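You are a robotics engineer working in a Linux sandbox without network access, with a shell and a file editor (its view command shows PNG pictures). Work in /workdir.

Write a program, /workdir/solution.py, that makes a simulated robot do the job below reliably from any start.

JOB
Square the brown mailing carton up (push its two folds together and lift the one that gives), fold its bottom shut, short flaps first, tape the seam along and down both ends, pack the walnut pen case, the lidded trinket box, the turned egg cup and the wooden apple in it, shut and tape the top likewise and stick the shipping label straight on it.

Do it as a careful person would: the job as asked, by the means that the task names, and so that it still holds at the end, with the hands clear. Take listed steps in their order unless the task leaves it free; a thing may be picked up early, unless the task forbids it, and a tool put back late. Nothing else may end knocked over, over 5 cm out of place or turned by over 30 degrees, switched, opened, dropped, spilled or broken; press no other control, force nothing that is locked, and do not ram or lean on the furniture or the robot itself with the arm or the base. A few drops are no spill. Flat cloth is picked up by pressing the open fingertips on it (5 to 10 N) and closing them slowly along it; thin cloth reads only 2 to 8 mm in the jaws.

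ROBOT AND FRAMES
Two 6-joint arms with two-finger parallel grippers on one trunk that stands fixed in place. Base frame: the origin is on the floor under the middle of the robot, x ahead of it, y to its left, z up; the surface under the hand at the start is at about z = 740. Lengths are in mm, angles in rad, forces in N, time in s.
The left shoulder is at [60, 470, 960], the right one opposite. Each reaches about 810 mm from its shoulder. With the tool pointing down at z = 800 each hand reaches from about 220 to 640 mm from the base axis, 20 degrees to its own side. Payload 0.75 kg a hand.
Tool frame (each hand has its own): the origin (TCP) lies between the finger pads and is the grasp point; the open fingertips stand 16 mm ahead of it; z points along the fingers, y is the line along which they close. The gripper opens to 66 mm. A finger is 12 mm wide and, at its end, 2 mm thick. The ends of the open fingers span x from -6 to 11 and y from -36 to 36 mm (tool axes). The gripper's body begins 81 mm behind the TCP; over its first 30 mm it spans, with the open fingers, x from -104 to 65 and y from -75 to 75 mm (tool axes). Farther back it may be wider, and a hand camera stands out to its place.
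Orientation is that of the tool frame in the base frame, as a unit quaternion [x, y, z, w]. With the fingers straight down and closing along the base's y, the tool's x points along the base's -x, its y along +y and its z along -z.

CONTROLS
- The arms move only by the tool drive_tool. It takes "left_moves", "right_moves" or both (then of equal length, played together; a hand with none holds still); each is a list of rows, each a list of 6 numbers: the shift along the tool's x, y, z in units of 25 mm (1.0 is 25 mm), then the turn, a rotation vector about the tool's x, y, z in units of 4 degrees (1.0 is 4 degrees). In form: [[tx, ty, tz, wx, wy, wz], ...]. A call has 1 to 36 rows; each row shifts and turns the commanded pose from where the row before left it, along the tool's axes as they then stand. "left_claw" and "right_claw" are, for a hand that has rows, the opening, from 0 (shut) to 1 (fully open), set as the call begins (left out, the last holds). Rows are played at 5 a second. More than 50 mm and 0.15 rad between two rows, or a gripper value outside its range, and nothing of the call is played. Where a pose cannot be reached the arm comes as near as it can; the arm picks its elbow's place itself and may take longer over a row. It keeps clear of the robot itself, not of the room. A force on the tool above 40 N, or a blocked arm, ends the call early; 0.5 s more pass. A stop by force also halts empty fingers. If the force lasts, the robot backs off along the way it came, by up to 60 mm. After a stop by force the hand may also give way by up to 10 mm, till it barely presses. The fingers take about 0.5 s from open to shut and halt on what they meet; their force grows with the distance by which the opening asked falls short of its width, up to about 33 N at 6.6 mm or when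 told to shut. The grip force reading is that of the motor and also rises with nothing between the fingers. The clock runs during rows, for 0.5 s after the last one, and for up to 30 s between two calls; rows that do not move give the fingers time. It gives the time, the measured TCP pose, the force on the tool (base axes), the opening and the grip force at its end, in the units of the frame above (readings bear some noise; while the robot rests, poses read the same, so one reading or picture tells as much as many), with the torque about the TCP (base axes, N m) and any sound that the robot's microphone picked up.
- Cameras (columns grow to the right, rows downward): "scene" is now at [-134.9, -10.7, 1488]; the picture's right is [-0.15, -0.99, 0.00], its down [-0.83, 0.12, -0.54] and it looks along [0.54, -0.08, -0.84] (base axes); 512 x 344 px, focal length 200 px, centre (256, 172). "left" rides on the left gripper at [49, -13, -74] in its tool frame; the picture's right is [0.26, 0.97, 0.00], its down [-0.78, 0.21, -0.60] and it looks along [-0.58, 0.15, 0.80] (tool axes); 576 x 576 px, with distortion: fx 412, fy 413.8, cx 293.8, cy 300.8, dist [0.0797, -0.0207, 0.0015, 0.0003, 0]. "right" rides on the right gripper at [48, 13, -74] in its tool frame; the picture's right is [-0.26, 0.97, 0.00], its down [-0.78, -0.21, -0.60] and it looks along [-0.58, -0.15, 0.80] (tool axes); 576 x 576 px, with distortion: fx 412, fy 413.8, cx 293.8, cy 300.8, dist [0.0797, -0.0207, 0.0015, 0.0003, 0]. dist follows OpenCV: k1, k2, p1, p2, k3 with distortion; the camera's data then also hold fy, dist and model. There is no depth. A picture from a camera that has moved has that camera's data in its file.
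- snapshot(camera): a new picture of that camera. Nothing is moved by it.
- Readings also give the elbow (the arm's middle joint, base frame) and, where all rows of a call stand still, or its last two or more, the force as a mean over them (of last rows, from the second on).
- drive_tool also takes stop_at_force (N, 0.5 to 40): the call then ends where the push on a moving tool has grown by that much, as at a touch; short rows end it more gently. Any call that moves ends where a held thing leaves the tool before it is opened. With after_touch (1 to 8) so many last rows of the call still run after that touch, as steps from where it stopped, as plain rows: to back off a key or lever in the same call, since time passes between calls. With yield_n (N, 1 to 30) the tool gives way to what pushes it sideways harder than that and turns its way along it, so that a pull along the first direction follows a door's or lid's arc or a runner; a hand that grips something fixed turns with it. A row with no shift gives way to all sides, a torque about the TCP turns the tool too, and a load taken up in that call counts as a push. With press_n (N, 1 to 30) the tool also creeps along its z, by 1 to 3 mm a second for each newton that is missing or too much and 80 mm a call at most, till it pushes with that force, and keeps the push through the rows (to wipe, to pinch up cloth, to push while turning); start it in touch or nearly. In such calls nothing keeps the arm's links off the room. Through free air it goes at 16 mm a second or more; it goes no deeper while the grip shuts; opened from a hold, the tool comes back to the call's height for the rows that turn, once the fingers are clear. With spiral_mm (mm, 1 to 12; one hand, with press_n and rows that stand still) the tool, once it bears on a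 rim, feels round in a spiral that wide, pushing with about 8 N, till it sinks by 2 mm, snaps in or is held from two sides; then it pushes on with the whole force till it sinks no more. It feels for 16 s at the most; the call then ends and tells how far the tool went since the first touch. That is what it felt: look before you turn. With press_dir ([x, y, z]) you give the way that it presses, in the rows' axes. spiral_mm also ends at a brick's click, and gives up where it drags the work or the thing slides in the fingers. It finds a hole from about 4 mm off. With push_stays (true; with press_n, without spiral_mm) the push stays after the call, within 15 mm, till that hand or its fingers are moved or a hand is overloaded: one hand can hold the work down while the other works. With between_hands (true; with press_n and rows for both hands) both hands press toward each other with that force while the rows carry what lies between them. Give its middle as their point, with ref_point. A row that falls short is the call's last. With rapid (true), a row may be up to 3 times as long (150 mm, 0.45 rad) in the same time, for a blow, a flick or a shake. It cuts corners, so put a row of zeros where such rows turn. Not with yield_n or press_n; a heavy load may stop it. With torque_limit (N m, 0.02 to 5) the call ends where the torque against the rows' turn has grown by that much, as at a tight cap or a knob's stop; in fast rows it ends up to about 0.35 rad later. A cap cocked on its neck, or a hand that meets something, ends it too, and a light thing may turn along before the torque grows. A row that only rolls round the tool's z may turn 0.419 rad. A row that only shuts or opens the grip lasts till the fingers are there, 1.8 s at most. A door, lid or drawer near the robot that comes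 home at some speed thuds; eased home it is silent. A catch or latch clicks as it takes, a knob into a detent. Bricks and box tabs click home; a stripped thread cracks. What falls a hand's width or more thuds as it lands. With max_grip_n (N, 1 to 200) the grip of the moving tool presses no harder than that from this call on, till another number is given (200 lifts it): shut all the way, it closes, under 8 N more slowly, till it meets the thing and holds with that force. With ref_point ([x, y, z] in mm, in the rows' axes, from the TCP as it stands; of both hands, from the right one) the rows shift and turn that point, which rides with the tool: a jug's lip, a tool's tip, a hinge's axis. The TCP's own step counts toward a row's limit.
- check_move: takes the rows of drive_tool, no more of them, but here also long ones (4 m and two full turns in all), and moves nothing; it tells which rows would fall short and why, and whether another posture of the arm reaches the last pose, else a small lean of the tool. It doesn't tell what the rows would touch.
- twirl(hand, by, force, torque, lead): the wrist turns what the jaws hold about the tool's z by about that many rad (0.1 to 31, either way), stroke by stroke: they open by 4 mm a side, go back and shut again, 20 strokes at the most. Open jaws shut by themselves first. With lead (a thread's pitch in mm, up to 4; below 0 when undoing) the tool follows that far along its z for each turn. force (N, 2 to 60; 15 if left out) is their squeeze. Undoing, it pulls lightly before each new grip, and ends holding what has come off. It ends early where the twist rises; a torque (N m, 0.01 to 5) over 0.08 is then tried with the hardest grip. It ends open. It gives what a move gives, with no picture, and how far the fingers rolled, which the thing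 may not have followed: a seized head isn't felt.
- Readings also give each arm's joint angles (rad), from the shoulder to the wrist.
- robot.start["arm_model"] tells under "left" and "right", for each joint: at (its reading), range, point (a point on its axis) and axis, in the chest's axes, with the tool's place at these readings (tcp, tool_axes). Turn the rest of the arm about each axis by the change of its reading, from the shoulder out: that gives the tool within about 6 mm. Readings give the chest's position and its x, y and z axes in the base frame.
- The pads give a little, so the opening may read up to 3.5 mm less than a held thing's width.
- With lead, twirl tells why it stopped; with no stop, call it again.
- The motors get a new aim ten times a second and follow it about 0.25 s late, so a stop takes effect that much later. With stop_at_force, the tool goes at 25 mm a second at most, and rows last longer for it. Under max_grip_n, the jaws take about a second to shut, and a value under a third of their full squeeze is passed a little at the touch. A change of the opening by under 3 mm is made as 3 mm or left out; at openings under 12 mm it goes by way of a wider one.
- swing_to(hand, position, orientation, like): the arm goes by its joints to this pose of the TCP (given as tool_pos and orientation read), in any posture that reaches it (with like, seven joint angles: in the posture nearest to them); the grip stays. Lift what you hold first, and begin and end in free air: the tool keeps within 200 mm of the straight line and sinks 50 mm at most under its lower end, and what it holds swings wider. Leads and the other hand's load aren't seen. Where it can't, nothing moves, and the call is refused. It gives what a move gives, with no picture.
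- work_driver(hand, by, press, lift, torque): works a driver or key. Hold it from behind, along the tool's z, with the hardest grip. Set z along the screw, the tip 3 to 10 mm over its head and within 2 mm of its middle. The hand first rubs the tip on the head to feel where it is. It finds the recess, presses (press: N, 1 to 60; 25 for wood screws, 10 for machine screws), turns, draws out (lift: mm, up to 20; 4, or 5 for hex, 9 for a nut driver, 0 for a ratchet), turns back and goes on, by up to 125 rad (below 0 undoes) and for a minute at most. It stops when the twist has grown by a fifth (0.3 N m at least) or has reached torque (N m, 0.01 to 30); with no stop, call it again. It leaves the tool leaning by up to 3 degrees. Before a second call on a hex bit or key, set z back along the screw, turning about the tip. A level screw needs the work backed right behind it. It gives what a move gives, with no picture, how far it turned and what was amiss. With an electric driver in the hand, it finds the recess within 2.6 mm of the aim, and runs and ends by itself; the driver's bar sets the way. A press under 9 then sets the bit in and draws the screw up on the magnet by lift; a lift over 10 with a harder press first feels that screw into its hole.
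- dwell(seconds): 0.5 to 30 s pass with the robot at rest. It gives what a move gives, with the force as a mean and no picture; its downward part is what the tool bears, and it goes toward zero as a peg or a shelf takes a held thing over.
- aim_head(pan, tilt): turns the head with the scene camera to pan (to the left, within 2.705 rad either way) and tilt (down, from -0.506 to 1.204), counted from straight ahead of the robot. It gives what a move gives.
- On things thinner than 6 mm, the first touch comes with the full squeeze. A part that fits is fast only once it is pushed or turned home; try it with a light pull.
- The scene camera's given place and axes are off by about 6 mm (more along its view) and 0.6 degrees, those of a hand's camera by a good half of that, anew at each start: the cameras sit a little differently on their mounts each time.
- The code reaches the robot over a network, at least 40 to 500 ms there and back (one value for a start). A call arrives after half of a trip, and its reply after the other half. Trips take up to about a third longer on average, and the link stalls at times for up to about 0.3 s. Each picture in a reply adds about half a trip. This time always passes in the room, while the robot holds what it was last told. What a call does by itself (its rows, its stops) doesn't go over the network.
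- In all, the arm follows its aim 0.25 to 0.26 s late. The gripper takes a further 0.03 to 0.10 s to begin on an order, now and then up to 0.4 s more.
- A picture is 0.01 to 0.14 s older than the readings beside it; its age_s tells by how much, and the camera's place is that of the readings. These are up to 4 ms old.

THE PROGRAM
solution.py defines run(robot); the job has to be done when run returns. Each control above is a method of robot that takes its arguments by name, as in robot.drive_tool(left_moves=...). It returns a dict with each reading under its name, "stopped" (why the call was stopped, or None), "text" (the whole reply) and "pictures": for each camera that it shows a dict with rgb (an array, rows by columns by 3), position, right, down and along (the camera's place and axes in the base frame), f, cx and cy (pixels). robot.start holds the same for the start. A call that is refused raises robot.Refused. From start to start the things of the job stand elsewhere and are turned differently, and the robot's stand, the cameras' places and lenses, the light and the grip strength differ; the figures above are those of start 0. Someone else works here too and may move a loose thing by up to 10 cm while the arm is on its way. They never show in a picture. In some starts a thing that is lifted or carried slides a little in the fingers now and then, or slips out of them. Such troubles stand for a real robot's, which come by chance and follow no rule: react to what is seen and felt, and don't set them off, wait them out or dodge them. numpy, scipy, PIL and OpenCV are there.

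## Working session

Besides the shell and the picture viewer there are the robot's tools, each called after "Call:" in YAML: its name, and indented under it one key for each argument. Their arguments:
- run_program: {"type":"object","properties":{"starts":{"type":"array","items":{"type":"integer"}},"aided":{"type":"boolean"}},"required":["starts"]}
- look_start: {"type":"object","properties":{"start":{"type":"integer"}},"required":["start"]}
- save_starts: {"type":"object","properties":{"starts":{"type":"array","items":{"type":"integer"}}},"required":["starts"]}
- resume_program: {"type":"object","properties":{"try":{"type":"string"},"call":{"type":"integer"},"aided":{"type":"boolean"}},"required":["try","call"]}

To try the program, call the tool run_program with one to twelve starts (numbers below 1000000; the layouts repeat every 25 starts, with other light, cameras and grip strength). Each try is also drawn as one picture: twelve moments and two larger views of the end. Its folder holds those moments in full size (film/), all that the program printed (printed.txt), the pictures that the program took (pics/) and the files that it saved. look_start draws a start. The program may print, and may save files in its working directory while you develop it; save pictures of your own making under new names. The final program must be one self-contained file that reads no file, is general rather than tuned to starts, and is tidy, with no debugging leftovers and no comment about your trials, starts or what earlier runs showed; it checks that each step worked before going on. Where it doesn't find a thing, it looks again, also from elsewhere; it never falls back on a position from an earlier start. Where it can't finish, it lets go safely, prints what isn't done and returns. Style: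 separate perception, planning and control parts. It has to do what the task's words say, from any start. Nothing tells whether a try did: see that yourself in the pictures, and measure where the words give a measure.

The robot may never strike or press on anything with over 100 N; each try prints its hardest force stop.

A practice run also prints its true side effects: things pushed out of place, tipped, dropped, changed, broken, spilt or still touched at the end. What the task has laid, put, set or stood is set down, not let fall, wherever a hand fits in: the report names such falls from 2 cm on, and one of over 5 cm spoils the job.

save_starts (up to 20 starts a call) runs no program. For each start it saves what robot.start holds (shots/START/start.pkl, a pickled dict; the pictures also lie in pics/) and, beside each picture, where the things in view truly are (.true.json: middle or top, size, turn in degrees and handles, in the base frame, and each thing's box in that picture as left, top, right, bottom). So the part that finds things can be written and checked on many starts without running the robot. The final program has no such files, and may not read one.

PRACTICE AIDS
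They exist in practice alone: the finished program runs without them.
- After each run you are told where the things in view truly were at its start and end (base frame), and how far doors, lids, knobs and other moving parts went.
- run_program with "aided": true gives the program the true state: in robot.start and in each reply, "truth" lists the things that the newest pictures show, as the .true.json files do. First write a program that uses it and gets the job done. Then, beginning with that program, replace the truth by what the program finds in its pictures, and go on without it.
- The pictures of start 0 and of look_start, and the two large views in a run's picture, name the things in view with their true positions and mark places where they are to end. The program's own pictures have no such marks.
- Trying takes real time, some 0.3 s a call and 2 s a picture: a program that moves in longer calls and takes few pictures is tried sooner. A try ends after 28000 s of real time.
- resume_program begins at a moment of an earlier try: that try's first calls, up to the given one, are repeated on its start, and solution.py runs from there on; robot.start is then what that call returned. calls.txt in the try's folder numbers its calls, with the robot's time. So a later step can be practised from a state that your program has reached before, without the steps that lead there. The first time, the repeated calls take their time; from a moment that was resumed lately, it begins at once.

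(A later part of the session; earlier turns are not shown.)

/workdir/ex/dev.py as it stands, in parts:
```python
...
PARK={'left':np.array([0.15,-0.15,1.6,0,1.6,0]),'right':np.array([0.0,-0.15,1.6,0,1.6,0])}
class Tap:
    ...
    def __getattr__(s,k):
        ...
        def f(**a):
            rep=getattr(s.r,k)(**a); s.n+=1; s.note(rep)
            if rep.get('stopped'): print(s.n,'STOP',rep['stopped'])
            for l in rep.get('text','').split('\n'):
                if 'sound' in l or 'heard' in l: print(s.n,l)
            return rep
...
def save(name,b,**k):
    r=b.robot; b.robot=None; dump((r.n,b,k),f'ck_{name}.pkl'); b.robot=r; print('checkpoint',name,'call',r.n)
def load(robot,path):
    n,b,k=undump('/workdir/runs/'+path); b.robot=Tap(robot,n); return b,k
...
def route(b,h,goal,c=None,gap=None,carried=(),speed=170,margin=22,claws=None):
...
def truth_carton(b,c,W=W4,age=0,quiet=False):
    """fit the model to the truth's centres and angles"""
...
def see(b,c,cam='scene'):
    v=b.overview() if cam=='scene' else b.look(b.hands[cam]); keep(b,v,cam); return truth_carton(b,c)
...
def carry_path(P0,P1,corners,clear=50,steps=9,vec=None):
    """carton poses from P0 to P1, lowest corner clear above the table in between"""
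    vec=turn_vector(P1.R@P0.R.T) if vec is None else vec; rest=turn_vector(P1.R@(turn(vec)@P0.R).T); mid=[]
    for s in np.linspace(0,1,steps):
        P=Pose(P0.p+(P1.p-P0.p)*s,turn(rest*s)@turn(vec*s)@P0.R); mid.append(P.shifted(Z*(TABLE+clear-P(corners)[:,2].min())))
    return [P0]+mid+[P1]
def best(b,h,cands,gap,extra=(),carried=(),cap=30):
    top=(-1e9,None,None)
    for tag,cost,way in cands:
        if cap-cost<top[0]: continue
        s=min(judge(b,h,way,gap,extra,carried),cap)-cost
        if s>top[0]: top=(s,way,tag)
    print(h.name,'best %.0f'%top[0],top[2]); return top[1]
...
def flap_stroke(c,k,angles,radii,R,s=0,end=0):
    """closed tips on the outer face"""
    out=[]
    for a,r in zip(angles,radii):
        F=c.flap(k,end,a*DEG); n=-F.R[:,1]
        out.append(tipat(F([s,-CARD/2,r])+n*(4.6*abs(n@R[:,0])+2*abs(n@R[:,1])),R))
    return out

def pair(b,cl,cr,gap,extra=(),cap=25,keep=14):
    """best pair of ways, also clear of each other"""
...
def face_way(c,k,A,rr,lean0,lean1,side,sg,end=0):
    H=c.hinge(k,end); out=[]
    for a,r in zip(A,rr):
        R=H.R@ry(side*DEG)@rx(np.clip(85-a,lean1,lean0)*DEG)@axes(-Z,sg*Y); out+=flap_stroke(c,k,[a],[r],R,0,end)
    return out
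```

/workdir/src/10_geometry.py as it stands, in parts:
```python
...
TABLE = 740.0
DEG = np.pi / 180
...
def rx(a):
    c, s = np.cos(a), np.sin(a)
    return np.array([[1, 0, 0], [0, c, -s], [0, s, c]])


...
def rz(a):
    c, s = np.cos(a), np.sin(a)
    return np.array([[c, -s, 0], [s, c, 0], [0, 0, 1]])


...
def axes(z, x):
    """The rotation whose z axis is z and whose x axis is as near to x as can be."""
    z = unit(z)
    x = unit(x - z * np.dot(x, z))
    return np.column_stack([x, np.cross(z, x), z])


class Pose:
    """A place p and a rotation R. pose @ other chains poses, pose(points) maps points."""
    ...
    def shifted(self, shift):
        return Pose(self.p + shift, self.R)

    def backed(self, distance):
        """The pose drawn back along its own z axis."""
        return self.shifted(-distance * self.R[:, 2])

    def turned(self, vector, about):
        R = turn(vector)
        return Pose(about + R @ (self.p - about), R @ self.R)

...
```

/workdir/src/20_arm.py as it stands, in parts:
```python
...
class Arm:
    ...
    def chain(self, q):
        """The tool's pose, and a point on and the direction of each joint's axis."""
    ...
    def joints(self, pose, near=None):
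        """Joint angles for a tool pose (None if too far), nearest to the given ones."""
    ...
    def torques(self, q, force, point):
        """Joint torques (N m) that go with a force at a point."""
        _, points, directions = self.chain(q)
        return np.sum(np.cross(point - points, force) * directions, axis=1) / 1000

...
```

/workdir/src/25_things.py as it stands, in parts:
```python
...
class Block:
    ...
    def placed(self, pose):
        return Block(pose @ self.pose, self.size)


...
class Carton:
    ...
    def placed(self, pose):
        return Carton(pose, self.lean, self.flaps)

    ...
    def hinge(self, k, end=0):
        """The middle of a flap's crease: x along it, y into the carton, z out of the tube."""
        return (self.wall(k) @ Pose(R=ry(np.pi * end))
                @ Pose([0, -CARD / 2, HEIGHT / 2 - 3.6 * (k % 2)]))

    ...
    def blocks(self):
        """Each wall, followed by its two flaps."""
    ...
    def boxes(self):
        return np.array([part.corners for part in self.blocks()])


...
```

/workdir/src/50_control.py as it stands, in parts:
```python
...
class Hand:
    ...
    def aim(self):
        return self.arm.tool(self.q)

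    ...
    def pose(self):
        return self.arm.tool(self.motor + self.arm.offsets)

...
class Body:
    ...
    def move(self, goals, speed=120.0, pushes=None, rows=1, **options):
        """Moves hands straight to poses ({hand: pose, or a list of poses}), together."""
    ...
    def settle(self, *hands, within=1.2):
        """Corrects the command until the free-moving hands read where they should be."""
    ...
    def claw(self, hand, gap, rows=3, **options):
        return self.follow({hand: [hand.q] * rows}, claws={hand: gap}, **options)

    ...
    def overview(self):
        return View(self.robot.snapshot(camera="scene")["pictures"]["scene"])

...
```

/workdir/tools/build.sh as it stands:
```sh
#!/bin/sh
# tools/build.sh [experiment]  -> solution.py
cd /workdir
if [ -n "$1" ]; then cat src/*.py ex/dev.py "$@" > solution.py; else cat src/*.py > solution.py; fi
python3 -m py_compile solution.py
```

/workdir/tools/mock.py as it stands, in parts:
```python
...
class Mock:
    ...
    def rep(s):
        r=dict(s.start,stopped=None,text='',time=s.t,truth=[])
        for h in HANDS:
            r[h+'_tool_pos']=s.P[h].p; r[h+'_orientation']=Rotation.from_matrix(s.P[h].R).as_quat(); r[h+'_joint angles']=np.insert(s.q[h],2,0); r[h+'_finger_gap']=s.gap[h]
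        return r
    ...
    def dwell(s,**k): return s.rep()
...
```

View /workdir/tmp/m.png

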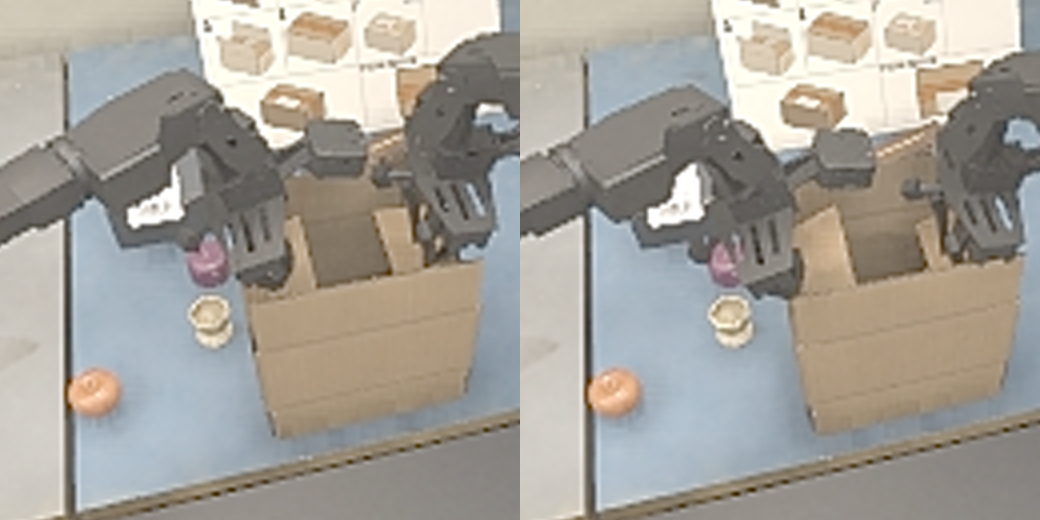

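```bash
cd /workdir
cat >> ex/dev.py <<'E'
def closed_way(c,k,A,rr,leans,sg,s=0,end=0):
    H=c.hinge(k,end); return [flap_stroke(c,k,[a],[r],H.R@rx(l*DEG)@axes(-Z,sg*X),s,end)[0] for a,r,l in zip(A,rr,leans)]
def lag(b,h,tag=''):
    q=h.arm.joints(h.sent,h.motor); T=np.array(b.reply[h.name+'_ft_torque'])
    tq=h.arm.torques(h.motor,h.force,h.read.p)+h.arm.chain(h.motor)[2]@T
    print(b.robot.n,tag,h.name[0],'err',h.pose.p-h.aim.p,'F',h.force,'read-sent deg',np.round((h.motor-q)/DEG,2).tolist(),'tq',np.round(tq,2).tolist(),'sense',h.sense)
E
cat > ex/e15.py <<'E'
def run(robot):
    b,k=load(robot,'036_start4/ck_stand.pkl'); c=k['c']; L,R=b.left,b.right; K={L:3,R:1}
    A=[-25,-10,10,30,50,70,88]; rr=[50,48,47,46,45,44,42]; ln=[80,80,75,55,38,24,20]
    D=[88,100,115,130,146]; dr=[42,41,40,40,40]; dl=[20,8,2,0,0]
    W={}; V={}
    for h,kk in K.items():
        others=[p for i,p in enumerate(c.blocks()) if i in (1,7)]
        way=best(b,h,(((sg,s),0,closed_way(c,kk,A+D,rr+dr,ln+dl,sg,s)) for sg in (1,-1) for s in (-12,0,12)),0,others)
        W[h],V[h]=way[:7],way[7:]
    for h in (R,L): route(b,h,W[h][0],c,gap=0)
    for i,j in ((0,3),(3,5),(5,7)):
        b.move({h:W[h][i:j] for h in W},80,rows=6); lag(b,L); lag(b,R); c2=see(b,c)
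        if abs(c2.lean/DEG-90)>8: return
    for h,o in ((R,L),(L,R)):
        b.move({o:closed_way(c,K[o],[88],[42],[40],np.sign(o.aim.R[:,0]@c.hinge(K[o]).R[:,0]),0)[0].shifted(0*Z)})
        b.move({h:V[h]},40); lag(b,h); print(b.reply['text'][:200]); see(b,c); b.robot.dwell(seconds=20)
        b.move({h:V[h][-2::-1]},40); see(b,c)
        if h is R: b.move({L:W[L][-1]})
    b.move({h:h.aim.shifted(90*Z) for h in W}); c=see(b,c); save('short',b,c=c)
E
sh tools/build.sh ex/e15.py && time python3 tools/mock.py | grep -v err
```

```text
left best 1 (1, 0)
right best 7 (-1, 12)


checkpoint short call 111
mock ok, time 31.5
real	0m1.025s
user	0m1.036s
sys	0m0.106s
```

```bash
cd /workdir && python3 - <<'E'
s=open('ex/e15.py').read()
i=s.index("        b.move({o:closed_way"); j=s.index("\n",i)
s=s[:i]+"        b.move({o:o.aim.turned(c.hinge(K[o]).R[:,0]*12*DEG,o.aim([3.8,0,16]))})"+s[j:]
open('ex/e15.py','w').write(s)
E
sh tools/build.sh ex/e15.py && python3 tools/mock.py | tail -1
```

```text
mock ok, time 30.89999999999999
```

Call:
resume_program:
  try: "036_start4"
  call: 88
  aided: true

```text
start 4: the program ran to its end; ended at 264 s after 23 calls; force stops 0; side effects: none; picture: runs/037_start4/film.png
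truly, at the start (base frame, mm): brown mailing carton middle [405.0, -150.0, 742.0], turned -90.0 degrees; walnut pen case middle [667.0, -227.0, 753.0], turned -71.0 degrees; brown mailing carton inside top [360.0, -150.0, 813.0], turned -90.0 degrees; lidded trinket box middle [514.0, 12.0, 761.0], turned -66.0 degrees; turned egg cup middle [420.0, 12.0, 761.0], turned 89.0 degrees; wooden apple middle [360.0, 170.0, 760.0], turned -154.0 degrees; shipping label middle [598.0, 80.0, 815.0], turned -90.0 degrees; brown mailing carton front bottom flap middle [319.0, -150.0, 742.0], turned to 0.0 degrees (shut 90.0, open 0.0); brown mailing carton back bottom flap middle [319.0, -290.0, 751.0], turned to 0.0 degrees (shut 90.0, open 0.0); brown mailing carton back wall middle [405.0, -290.0, 751.0], turned to 178.0 degrees (shut 90.0, open 0.0); brown mailing carton left bottom flap middle [323.0, -115.0, 748.0], turned to 0.0 degrees (shut 90.0, open 0.0); brown mailing carton left wall middle [405.0, -115.0, 748.0], turned to 2.0 degrees (shut 90.0, open 0.0); brown mailing carton front top flap middle [491.0, -150.0, 742.0], turned to 0.0 degrees (shut 90.0, open 0.0); brown mailing carton back top flap middle [491.0, -290.0, 751.0], turned to 0.0 degrees (shut 90.0, open 0.0); brown mailing carton left top flap middle [487.0, -115.0, 748.0], turned to 0.0 degrees (shut 90.0, open 0.0); red tape gun middle [434.0, -526.0, 769.0], turned 10.0 degrees
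truly, at the end (base frame, mm): brown mailing carton middle [262.0, -101.0, 861.0], turned -91.0 degrees; walnut pen case middle [667.0, -227.0, 753.0], turned -71.0 degrees; brown mailing carton inside top [334.0, -102.0, 906.0], turned -91.0 degrees; lidded trinket box middle [517.0, 31.0, 761.0], turned -61.0 degrees; turned egg cup middle [424.0, 37.0, 761.0], turned 88.0 degrees; wooden apple middle [360.0, 170.0, 760.0], turned -154.0 degrees; shipping label middle [598.0, 80.0, 815.0], turned -90.0 degrees; brown mailing carton left bottom flap middle [334.0, -32.0, 919.0], turned to 72.8 degrees (shut 90.0, open 0.0); brown mailing carton right bottom flap middle [334.0, -177.0, 913.0], turned to 82.6 degrees (shut 90.0, open 0.0); brown mailing carton back bottom flap middle [405.0, -109.0, 948.0], turned to 1.4 degrees (shut 90.0, open 0.0); brown mailing carton front bottom flap middle [262.0, -101.0, 948.0], turned to 0.1 degrees (shut 90.0, open 0.0); brown mailing carton right wall middle [332.0, -212.0, 861.0], turned to 87.6 degrees (shut 90.0, open 0.0); brown mailing carton left wall middle [336.0, 2.0, 861.0], turned to 87.6 degrees (shut 90.0, open 0.0); brown mailing carton back wall middle [405.0, -109.0, 861.0], turned to 92.4 degrees (shut 90.0, open 0.0); brown mailing carton right top flap middle [331.0, -212.0, 779.0], turned to -0.0 degrees (shut 90.0, open 0.0); brown mailing carton left top flap middle [336.0, 1.0, 779.0], turned to 1.3 degrees (shut 90.0, open 0.0)
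truly, parts that move: brown mailing carton front bottom flap turns from 90 (shut) to 0 (open) degrees: 0 at the start, 0 to 0.1 on the way, 0.1 at the end; brown mailing carton back bottom flap turns from 90 (shut) to 0 (open) degrees: 0 at the start, 0 to 1.5 on the way, 1.4 at the end; brown mailing carton back wall turns from 90 (shut) to 0 (open) degrees: 178 at the start, 88.1 to 178 on the way, 92.4 at the end; brown mailing carton left bottom flap turns from 90 (shut) to 0 (open) degrees: 0 at the start, 0 to 123.2 on the way, 72.8 at the end; brown mailing carton left wall turns from 90 (shut) to 0 (open) degrees: 2 at the start, 2 to 91.9 on the way, 87.6 at the end; brown mailing carton front top flap turns from 90 (shut) to 0 (open) degrees: 0 at the start, 0 to 1 on the way, 1 at the end; brown mailing carton back top flap turns from 90 (shut) to 0 (open) degrees: 0 at the start, -1.6 to 0.3 on the way, -1.5 at the end; brown mailing carton left top flap turns from 90 (shut) to 0 (open) degrees: 0 at the start, 0 to 1.3 on the way, 1.3 at the end
[   0.4 -100.    -0.1] z [  1.   -0.1 100. ] lean 90.1 [[0, 7, 1, 7], [0, 0, 0, 1]] miss 0.6 11
93  l err [7.1 2.2 6.8] F [-1.1  4.1  3.1] read-sent deg [-0.81, -0.88, 0.37, 0.3, -0.52, 0.28] tq [-0.67, -1.85, -0.32, -0.01, 0.22, 0.02] sense [ 1.  1. -1. -1.  1.  1.]
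93  r err [ 4.2 -3.1  4. ] F [-0.6 -3.2  4.7] read-sent deg [-0.76, -0.98, 0.71, 0.57, -0.35, -0.26] tq [-0.75, -1.74, -0.83, 0.12, 0.24, 0.03] sense [ 1.  1. -1. -1. -1.  1.]
94 carton [ 346.  -111.5  861.4] x [   0.4 -100.    -0.1] z [ -0.   -0.1 100. ] lean 90.2 [[0, 45, 1, 42], [0, 0, 0, 1]] miss 0.6 10
95  l err [ 3.6 -2.5 10.5] F [-2.4  2.6  4.3] read-sent deg [-0.34, -0.85, -0.34, 0.35, -0.21, 0.28] tq [0.47, -2.58, -0.89, 0.3, 0.28, 0.02] sense [ 1.  1. -1. -1.  1.  1.]
95  r err [1.4 2.3 5.1] F [-1.1 -0.9  4.6] read-sent deg [-0.1, -0.87, 0.4, 0.65, -0.58, -0.12] tq [-0.02, -1.81, -0.94, 0.28, 0.17, 0.08] sense [ 1.  1. -1. -1.  1.  1.]
96 carton [ 343.  -111.5  861.4] x [   0.4 -100.     0.1] z [ -0.    0.1 100. ] lean 90.2 [[0, 81, 1, 74], [0, 0, 0, 1]] miss 0.6 10
98  r err [-2.2  4.4  2.2] F [1.5 3.1 3.4] read-sent deg [0.86, -0.11, -0.29, 0.13, -0.3, 0.67] tq [0.49, -1.5, -1.9, 0.32, -0.55, 0.01] sense [-1.   0.2  1.  -1.  -1.  -1. ]
time: 207.9
left_tool_pos: [342.6, -41.9, 937.1]
left_orientation: [0.021, 0.958, -0.286, 0.012]
left_force: [3.0, -4.1, 2.2]
left_ft_torque: [0.0, 0.08, -0.01]
left_finger_gap: 0.0
left_finger_force:
99 carton [ 341.  -114.5  861.3] x [  -0.6 -100.     0. ] z [ -0.1   0.  100. ] lean 89.3 [[0, 135, 1, 72], [0, 0, -2, 1]] miss 0.7 10
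102 carton [ 341.8 -115.5  861.3] x [  -1. -100.    0.] z [  0.2   0.  100. ] lean 88.9 [[0, 87, 1, 68], [0, 0, 0, 1]] miss 0.8 10
105  l err [-1.6 -5.6 10.3] F [ 4.  -9.4  4.4] read-sent deg [0.53, 1.7, -2.48, 0.32, 1.09, -0.0] tq [0.56, -3.08, -3.23, 0.22, -2.02, 0.04] sense [-1. -1.  1. -1. -1. -1.]
time: 237.7
left_tool_pos: [340.3, -37.6, 904.6]
left_orientation: [0.03, 0.999, -0.009, 0.008]
left_force: [4.0, -9.4, 4.4]
left_ft_torque: [0.02, 0.03, 0.04]
left_finger_gap: 0.0
left_finger_force: 
106 carton [ 340.4 -105.9  861.6] x [   0.1 -100.     0. ] z [  0.1   0.  100. ] lean 87.5 [[0, 86, 1, 123], [0, 0, 0, 1]] miss 0.5 10
109 carton [ 340.9 -103.6  861.3] x [  -0.5 -100.    -0.1] z [ -0.   -0.1 100. ] lean 87.6 [[0, 83, 1, 84], [0, 0, 0, 1]] miss 0.7 10
111 carton [ 340.7 -103.5  861.4] x [  -0.6 -100.     0. ] z [  0.2   0.  100. ] lean 87.6 [[0, 83, 1, 73], [0, 0, 0, 1]] miss 0.7 10
checkpoint short call 111
```

```bash
cd /workdir
python3 - <<'E'
s=open('ex/dev.py').read()
s=s.replace("if 'sound' in l or 'heard' in l: print(s.n,l)","if l and not l.startswith(('time','left_','right_','chest','head pan')) and k!='snapshot' and not rep.get('stopped'): print(s.n,l[:160])")
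s+='''
def shift_standing(b,c,P1,k=2):
    R=b.right; local=c.placed(Pose()); path=carry_path(c.pose,P1,local.boxes().reshape(-1,3),12,5)
    def cands():
        for sg in (1,-1):
            G=local.hinge(k)@Pose([0,0,-3],axes(-Z,sg*X)); yield sg,0,[(path[0]@G).backed(105)]+[P@G for P in path]+[(P1@G).backed(105)]
    way=best(b,R,cands(),36)
    route(b,R,way[0],c,gap=36); b.move({R:way[1]},80); b.settle(R); b.claw(R,0)
    b.move({R:way[2]},60); b.move({R:way[3:-2]},120); b.move({R:way[-2].shifted(2*Z)},40); b.settle(R)
    b.claw(R,30); b.move({R:way[-1]},80); return see(b,c.placed(P1))
'''
open('ex/dev.py','w').write(s)
E
cat > ex/e16.py <<'E'
def run(robot):
    b,k=load(robot,'037_start4/ck_short.pkl'); c=k['c']; L,R=b.left,b.right
    route(b,L,PARK['left'],c)
    c=shift_standing(b,c,Pose([360,-70,TABLE+121.5],rz(165*DEG))); save('yawed',b,c=c)
    A=[-25,-10,5,15,25,40,55,70,82,90]; rr=[55]*6+[53,51,50,50]
    def cands(kk):
        for l1,sg in itertools.product((15,25),(1,-1)): yield (l1,sg),0,face_way(c,kk,A,rr,80,l1,0,sg)
    W=pair(b,cands(0),cands(2),50)
    for h in (R,L): route(b,h,W[h][0],c,gap=50)
    for i,j in ((0,3),(3,4),(4,5),(5,6),(6,8),(8,10)):
        b.move({h:W[h][i:j] for h in W},80,rows=4); lag(b,L,A[j-1]); lag(b,R); c2=see(b,c)
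        if max(np.linalg.norm(h.pose.p-h.aim.p) for h in W)>30: return
    b.move({h:W[h][-1] for h in W},rows=3,pushes={h:-6*Z for h in W}); lag(b,L); lag(b,R); c=see(b,c); save('long',b,c=c)
E
sh tools/build.sh ex/e16.py && time python3 tools/mock.py | grep -v err
```

```text
right best 30 -1
checkpoint yawed call 129
pair L 40 (25, 1) R 40 (25, -1) apart 9
checkpoint long call 145
mock ok, time 46.599999999999994
real	0m1.218s
user	0m1.329s
sys	0m0.059s
```

```bash
cd /workdir && sed -i 's/product((15,25),(1,-1))/product((25,35,40),(1,-1))/' ex/e16.py && sh tools/build.sh ex/e16.py && time python3 tools/mock.py | grep -v err
```

```text
right best 30 -1
checkpoint yawed call 129
pair L 40 (40, 1) R 40 (40, 1) apart 40
checkpoint long call 145
mock ok, time 45.19999999999999
real	0m1.225s
user	0m1.361s
sys	0m0.060s
```

Call:
resume_program:
  try: "037_start4"
  call: 111
  aided: true

```text
start 4: the program ran to its end; ended at 304 s after 18 calls; force stops 0; side effects: order carton back bottom is still touched; order carton front bottom is still touched; picture: runs/038_start4/film.png
truly, at the start (base frame, mm): brown mailing carton middle [405.0, -150.0, 742.0], turned -90.0 degrees; walnut pen case middle [667.0, -227.0, 753.0], turned -71.0 degrees; brown mailing carton inside top [360.0, -150.0, 813.0], turned -90.0 degrees; lidded trinket box middle [514.0, 12.0, 761.0], turned -66.0 degrees; turned egg cup middle [420.0, 12.0, 761.0], turned 89.0 degrees; wooden apple middle [360.0, 170.0, 760.0], turned -154.0 degrees; shipping label middle [598.0, 80.0, 815.0], turned -90.0 degrees; brown mailing carton front bottom flap middle [319.0, -150.0, 742.0], turned to 0.0 degrees (shut 90.0, open 0.0); brown mailing carton back bottom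 flap middle [319.0, -290.0, 751.0], turned to 0.0 degrees (shut 90.0, open 0.0); brown mailing carton back wall middle [405.0, -290.0, 751.0], turned to 178.0 degrees (shut 90.0, open 0.0); brown mailing carton left bottom flap middle [323.0, -115.0, 748.0], turned to 0.0 degrees (shut 90.0, open 0.0); brown mailing carton left wall middle [405.0, -115.0, 748.0], turned to 2.0 degrees (shut 90.0, open 0.0); brown mailing carton front top flap middle [491.0, -150.0, 742.0], turned to 0.0 degrees (shut 90.0, open 0.0); brown mailing carton back top flap middle [491.0, -290.0, 751.0], turned to 0.0 degrees (shut 90.0, open 0.0); brown mailing carton left top flap middle [487.0, -115.0, 748.0], turned to 0.0 degrees (shut 90.0, open 0.0); red tape gun middle [434.0, -526.0, 769.0], turned 10.0 degrees
truly, at the end (base frame, mm): brown mailing carton middle [386.0, 1.0, 861.0], turned 163.0 degrees; walnut pen case middle [667.0, -227.0, 753.0], turned -71.0 degrees; brown mailing carton inside top [365.0, -68.0, 906.0], turned 163.0 degrees; lidded trinket box middle [517.0, 31.0, 761.0], turned -61.0 degrees; turned egg cup middle [433.0, 40.0, 761.0], turned 99.0 degrees; wooden apple middle [360.0, 170.0, 760.0], turned -154.0 degrees; shipping label middle [598.0, 80.0, 815.0], turned -90.0 degrees; brown mailing carton back bottom flap middle [346.0, -130.0, 947.0], turned to 11.3 degrees (shut 90.0, open 0.0); brown mailing carton front bottom flap middle [384.0, -5.0, 947.0], turned to 9.3 degrees (shut 90.0, open 0.0); brown mailing carton back wall middle [344.0, -137.0, 861.0], turned to 90.4 degrees (shut 90.0, open 0.0); brown mailing carton left bottom flap middle [434.0, -89.0, 919.0], turned to 73.2 degrees (shut 90.0, open 0.0); brown mailing carton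 right bottom flap middle [296.0, -47.0, 913.0], turned to 82.5 degrees (shut 90.0, open 0.0); brown mailing carton left wall middle [467.0, -99.0, 861.0], turned to 89.6 degrees (shut 90.0, open 0.0); brown mailing carton right wall middle [262.0, -37.0, 861.0], turned to 89.6 degrees (shut 90.0, open 0.0); brown mailing carton back top flap middle [344.0, -136.0, 775.0], turned to 0.9 degrees (shut 90.0, open 0.0); brown mailing carton left top flap middle [466.0, -98.0, 779.0], turned to 1.3 degrees (shut 90.0, open 0.0)
truly, parts that move: brown mailing carton front bottom flap turns from 90 (shut) to 0 (open) degrees: 0 at the start, 0 to 9.3 on the way, 9.3 at the end; brown mailing carton back bottom flap turns from 90 (shut) to 0 (open) degrees: 0 at the start, 0 to 11.3 on the way, 11.3 at the end; brown mailing carton back wall turns from 90 (shut) to 0 (open) degrees: 178 at the start, 89.8 to 178 on the way, 90.4 at the end; brown mailing carton left bottom flap turns from 90 (shut) to 0 (open) degrees: 0 at the start, 0 to 123.2 on the way, 73.2 at the end; brown mailing carton left wall turns from 90 (shut) to 0 (open) degrees: 2 at the start, 2 to 90.2 on the way, 89.6 at the end; brown mailing carton front top flap turns from 90 (shut) to 0 (open) degrees: 0 at the start, 0 to 3.4 on the way, 3.4 at the end; brown mailing carton back top flap turns from 90 (shut) to 0 (open) degrees: 0 at the start, -1.8 to 0.9 on the way, 0.9 at the end; brown mailing carton left top flap turns from 90 (shut) to 0 (open) degrees: 0 at the start, 0 to 1.3 on the way, 1.3 at the end
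nts allow a turn about the tool's z of: [3.665, -2.269]
117 right joints allow a turn about the tool's z of: [1.92, -4.189]
118 right joints allow a turn about the tool's z of: [1.92, -4.189]
119 right joints allow a turn about the tool's z of: [1.92, -4.189]
120 right joints allow a turn about the tool's z of: [1.92, -4.189]
121 carton [361.7 -71.5 861.4] x [-96.6  25.8   0. ] z [ -0.   -0.1 100. ] lean 87.3 [[0, 83, 1, 73], [0, 0, 1, 1]] miss 0.7 10
checkpoint yawed call 121
pair L 40 (40, 1) R 40 (40, 1) apart 40
122 right joints allow a turn about the tool's z of: [2.618, -3.491]
123 left joints allow a turn about the tool's z of: [3.84, -2.094]
124 left joints allow a turn about the tool's z of: [3.84, -2.094]
124 right joints allow a turn about the tool's z of: [2.443, -3.491]
124 5 l err [2.2 2.2 1.7] F [-2.   5.1  0.7] read-sent deg [-0.48, -0.57, 0.77, 0.14, 0.36, 0.05] tq [-0.57, -0.44, 0.71, -0.4, 0.68, -0.04] sense [ 1.  1. -1.  1. -1.  1.]
124  r err [ 1.4 -1.9 -0.2] F [-2.6 -4.3  0.2] read-sent deg [-0.39, -0.3, 0.73, 0.26, 0.44, -0.54] tq [-0.28, -0.22, 1.06, -0.3, 0.17, -0.03] sense [ 1.  1. -1.  1. -1.  1.]
125 carton [364.2 -73.4 861.6] x [-96.5  26.3   0.2] z [  0.2  -0.1 100. ] lean 88.1 [[4, 83, 4, 73], [1, 0, 1, 1]] miss 0.6 10
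126 left joints allow a turn about the tool's z of: [4.189, -1.92]
126 right joints allow a turn about the tool's z of: [2.269, -3.665]
126 15 l err [10.4  8.9  3.3] F [ 2.2  3.1 -1.5] read-sent deg [-1.6, 0.98, 0.73, 0.35, 0.5, -0.12] tq [-1.88, 0.8, 0.51, -0.35, -0.29, -0.04] sense [ 1. -1. -1. -1. -1.  1.]
126  r err [ 2.7 -3.4  0.9] F [-1.2 -4.6 -1.7] read-sent deg [-0.81, 0.73, 0.66, 0.31, 0.5, -0.55] tq [-0.81, 0.62, 1.51, -0.32, -0.38, -0.01] sense [ 1. -1. -1. -1. -1.  1.]
127 carton [370.1 -72.1 861.2] x [-96.5  26.3  -0. ] z [ -0.   0. 100.] lean 89.4 [[8, 82, 10, 73], [1, 0, 1, 1]] miss 0.7 10
128 left joints allow a turn about the tool's z of: [4.363, -1.571]
128 right joints allow a turn about the tool's z of: [1.92, -4.014]
128 25 l err [27.4 20.8  4.3] F [2.  8.5 0.3] read-sent deg [-3.57, 0.91, 0.48, -0.12, 0.43, -0.28] tq [-3.57, -0.15, 0.74, -0.69, 0.12, -0.05] sense [ 1. -1. -1. -1. -1.  1.]
128  r err [ 7.  -8.4  0.9] F [ -2.8 -10.5  -0.6] read-sent deg [-1.65, 0.55, 1.0, 1.01, 0.42, -1.7] tq [-1.99, 0.08, 2.47, -0.54, -0.43, -0.01] sense [ 1. -1. -1. -1. -1.  1.]
129 carton [371.3 -66.1 861.2] x [-96.2  27.4   0. ] z [  0.   -0.1 100. ] lean 89.6 [[9, 82, 11, 73], [3, 0, 1, 1]] miss 0.6 10
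```

```bash
cd /workdir
sed -i "s/if l and not l.startswith/if l and 'joints allow' not in l and not l.startswith/" ex/dev.py
cat > ex/e17.py <<'E'
def run(robot):
    b,k=load(robot,'037_start4/ck_short.pkl'); c=k['c']; L,R=b.left,b.right
    P=closed_way(c,3,[60,90],[50,50],[20,20],1)
    b.move({L:P[0].shifted(20*Z)}); b.move({L:P},40,pushes={L:-4*Z}); b.move({L:P[1].turned(c.hinge(3).R[:,0]*12*DEG,P[1]([3.8,0,16]))})
    def ang(): b.overview(); return b.robot.T['c right bottom flap']['now']
    for deep,hold in ((140,0),(140,30),(140,90),(154,0),(154,30),(165,0)):
        A=list(np.linspace(80,deep,6)); way=closed_way(c,1,A,[40]*6,[10,5,0,0,-2,-5 if deep>160 else -2],-1,12)
        b.move({R:way[0].shifted(8*Z)}); b.move({R:way},40); a=ang()
        for _ in range(hold//30): b.robot.dwell(seconds=30)
        b.move({R:way[-2::-1]+[way[0].shifted(15*Z)]},40); print('held',a,hold,'rest',ang()); c=truth_carton(b,c,quiet=True)
    b.robot.dwell(seconds=30); print(ang()); see(b,c)
E
sh tools/build.sh ex/e17.py && time python3 tools/mock.py | tail -2
```

```text
0
mock ok, time 38.9
real	0m0.756s
user	0m0.865s
sys	0m0.068s
```

Call:
resume_program:
  try: "037_start4"
  call: 111
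  aided: true

```text
start 4: the program ran to its end; ended at 499 s after 41 calls; force stops 0; side effects: none; picture: runs/039_start4/film.png
truly, at the start (base frame, mm): brown mailing carton middle [405.0, -150.0, 742.0], turned -90.0 degrees; walnut pen case middle [667.0, -227.0, 753.0], turned -71.0 degrees; brown mailing carton inside top [360.0, -150.0, 813.0], turned -90.0 degrees; lidded trinket box middle [514.0, 12.0, 761.0], turned -66.0 degrees; turned egg cup middle [420.0, 12.0, 761.0], turned 89.0 degrees; wooden apple middle [360.0, 170.0, 760.0], turned -154.0 degrees; shipping label middle [598.0, 80.0, 815.0], turned -90.0 degrees; brown mailing carton front bottom flap middle [319.0, -150.0, 742.0], turned to 0.0 degrees (shut 90.0, open 0.0); brown mailing carton back bottom flap middle [319.0, -290.0, 751.0], turned to 0.0 degrees (shut 90.0, open 0.0); brown mailing carton back wall middle [405.0, -290.0, 751.0], turned to 178.0 degrees (shut 90.0, open 0.0); brown mailing carton left bottom flap middle [323.0, -115.0, 748.0], turned to 0.0 degrees (shut 90.0, open 0.0); brown mailing carton left wall middle [405.0, -115.0, 748.0], turned to 2.0 degrees (shut 90.0, open 0.0); brown mailing carton front top flap middle [491.0, -150.0, 742.0], turned to 0.0 degrees (shut 90.0, open 0.0); brown mailing carton back top flap middle [491.0, -290.0, 751.0], turned to 0.0 degrees (shut 90.0, open 0.0); brown mailing carton left top flap middle [487.0, -115.0, 748.0], turned to 0.0 degrees (shut 90.0, open 0.0); red tape gun middle [434.0, -526.0, 769.0], turned 10.0 degrees
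truly, at the end (base frame, mm): brown mailing carton middle [261.0, -144.0, 861.0], turned -98.0 degrees; walnut pen case middle [667.0, -227.0, 753.0], turned -71.0 degrees; brown mailing carton inside top [332.0, -154.0, 906.0], turned -98.0 degrees; lidded trinket box middle [517.0, 31.0, 761.0], turned -61.0 degrees; turned egg cup middle [424.0, 37.0, 761.0], turned 88.0 degrees; wooden apple middle [360.0, 170.0, 760.0], turned -154.0 degrees; shipping label middle [598.0, 80.0, 815.0], turned -90.0 degrees; brown mailing carton left bottom flap middle [340.0, -84.0, 919.0], turned to 72.5 degrees (shut 90.0, open 0.0); brown mailing carton right bottom flap middle [324.0, -228.0, 905.0], turned to 95.5 degrees (shut 90.0, open 0.0); brown mailing carton back bottom flap middle [402.0, -170.0, 948.0], turned to 1.2 degrees (shut 90.0, open 0.0); brown mailing carton left wall middle [346.0, -51.0, 861.0], turned to 87.2 degrees (shut 90.0, open 0.0); brown mailing carton front bottom flap middle [261.0, -144.0, 948.0], turned to 0.1 degrees (shut 90.0, open 0.0); brown mailing carton right wall middle [318.0, -263.0, 861.0], turned to 87.2 degrees (shut 90.0, open 0.0); brown mailing carton back wall middle [403.0, -170.0, 861.0], turned to 92.8 degrees (shut 90.0, open 0.0); brown mailing carton left top flap middle [346.0, -52.0, 779.0], turned to 1.3 degrees (shut 90.0, open 0.0); brown mailing carton right top flap middle [317.0, -263.0, 779.0], turned to -0.0 degrees (shut 90.0, open 0.0)
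truly, parts that move: brown mailing carton front bottom flap turns from 90 (shut) to 0 (open) degrees: 0 at the start, 0 to 0.1 on the way, 0.1 at the end; brown mailing carton back bottom flap turns from 90 (shut) to 0 (open) degrees: 0 at the start, 0 to 1.4 on the way, 1.2 at the end; brown mailing carton back wall turns from 90 (shut) to 0 (open) degrees: 178 at the start, 92.4 to 178 on the way, 92.8 at the end; brown mailing carton left bottom flap turns from 90 (shut) to 0 (open) degrees: 0 at the start, 0 to 91.4 on the way, 72.5 at the end; brown mailing carton left wall turns from 90 (shut) to 0 (open) degrees: 2 at the start, 2 to 87.6 on the way, 87.2 at the end; brown mailing carton front top flap turns from 90 (shut) to 0 (open) degrees: 0 at the start, 0 to 1.1 on the way, 1.1 at the end; brown mailing carton back top flap turns from 90 (shut) to 0 (open) degrees: 0 at the start, 0 to 0.5 on the way, 0.5 at the end; brown mailing carton left top flap turns from 90 (shut) to 0 (open) degrees: 0 at the start, 0 to 1.3 on the way, 1.3 at the end
held 131.7 0 rest 84.5
held 134.3 30 rest 86.9
held 133.9 90 rest 86.8
held 136.3 0 rest 94.5
held 136.0 30 rest 86.9
held 139.2 0 rest 95.5
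95.5
152 carton [ 339.4 -155.5  861.4] x [-12.1 -99.3   0.1] z [  0.1   0.  100. ] lean 87.2 [[0, 96, 1, 72], [1, 0, 0, 1]] miss 0.7 10
```

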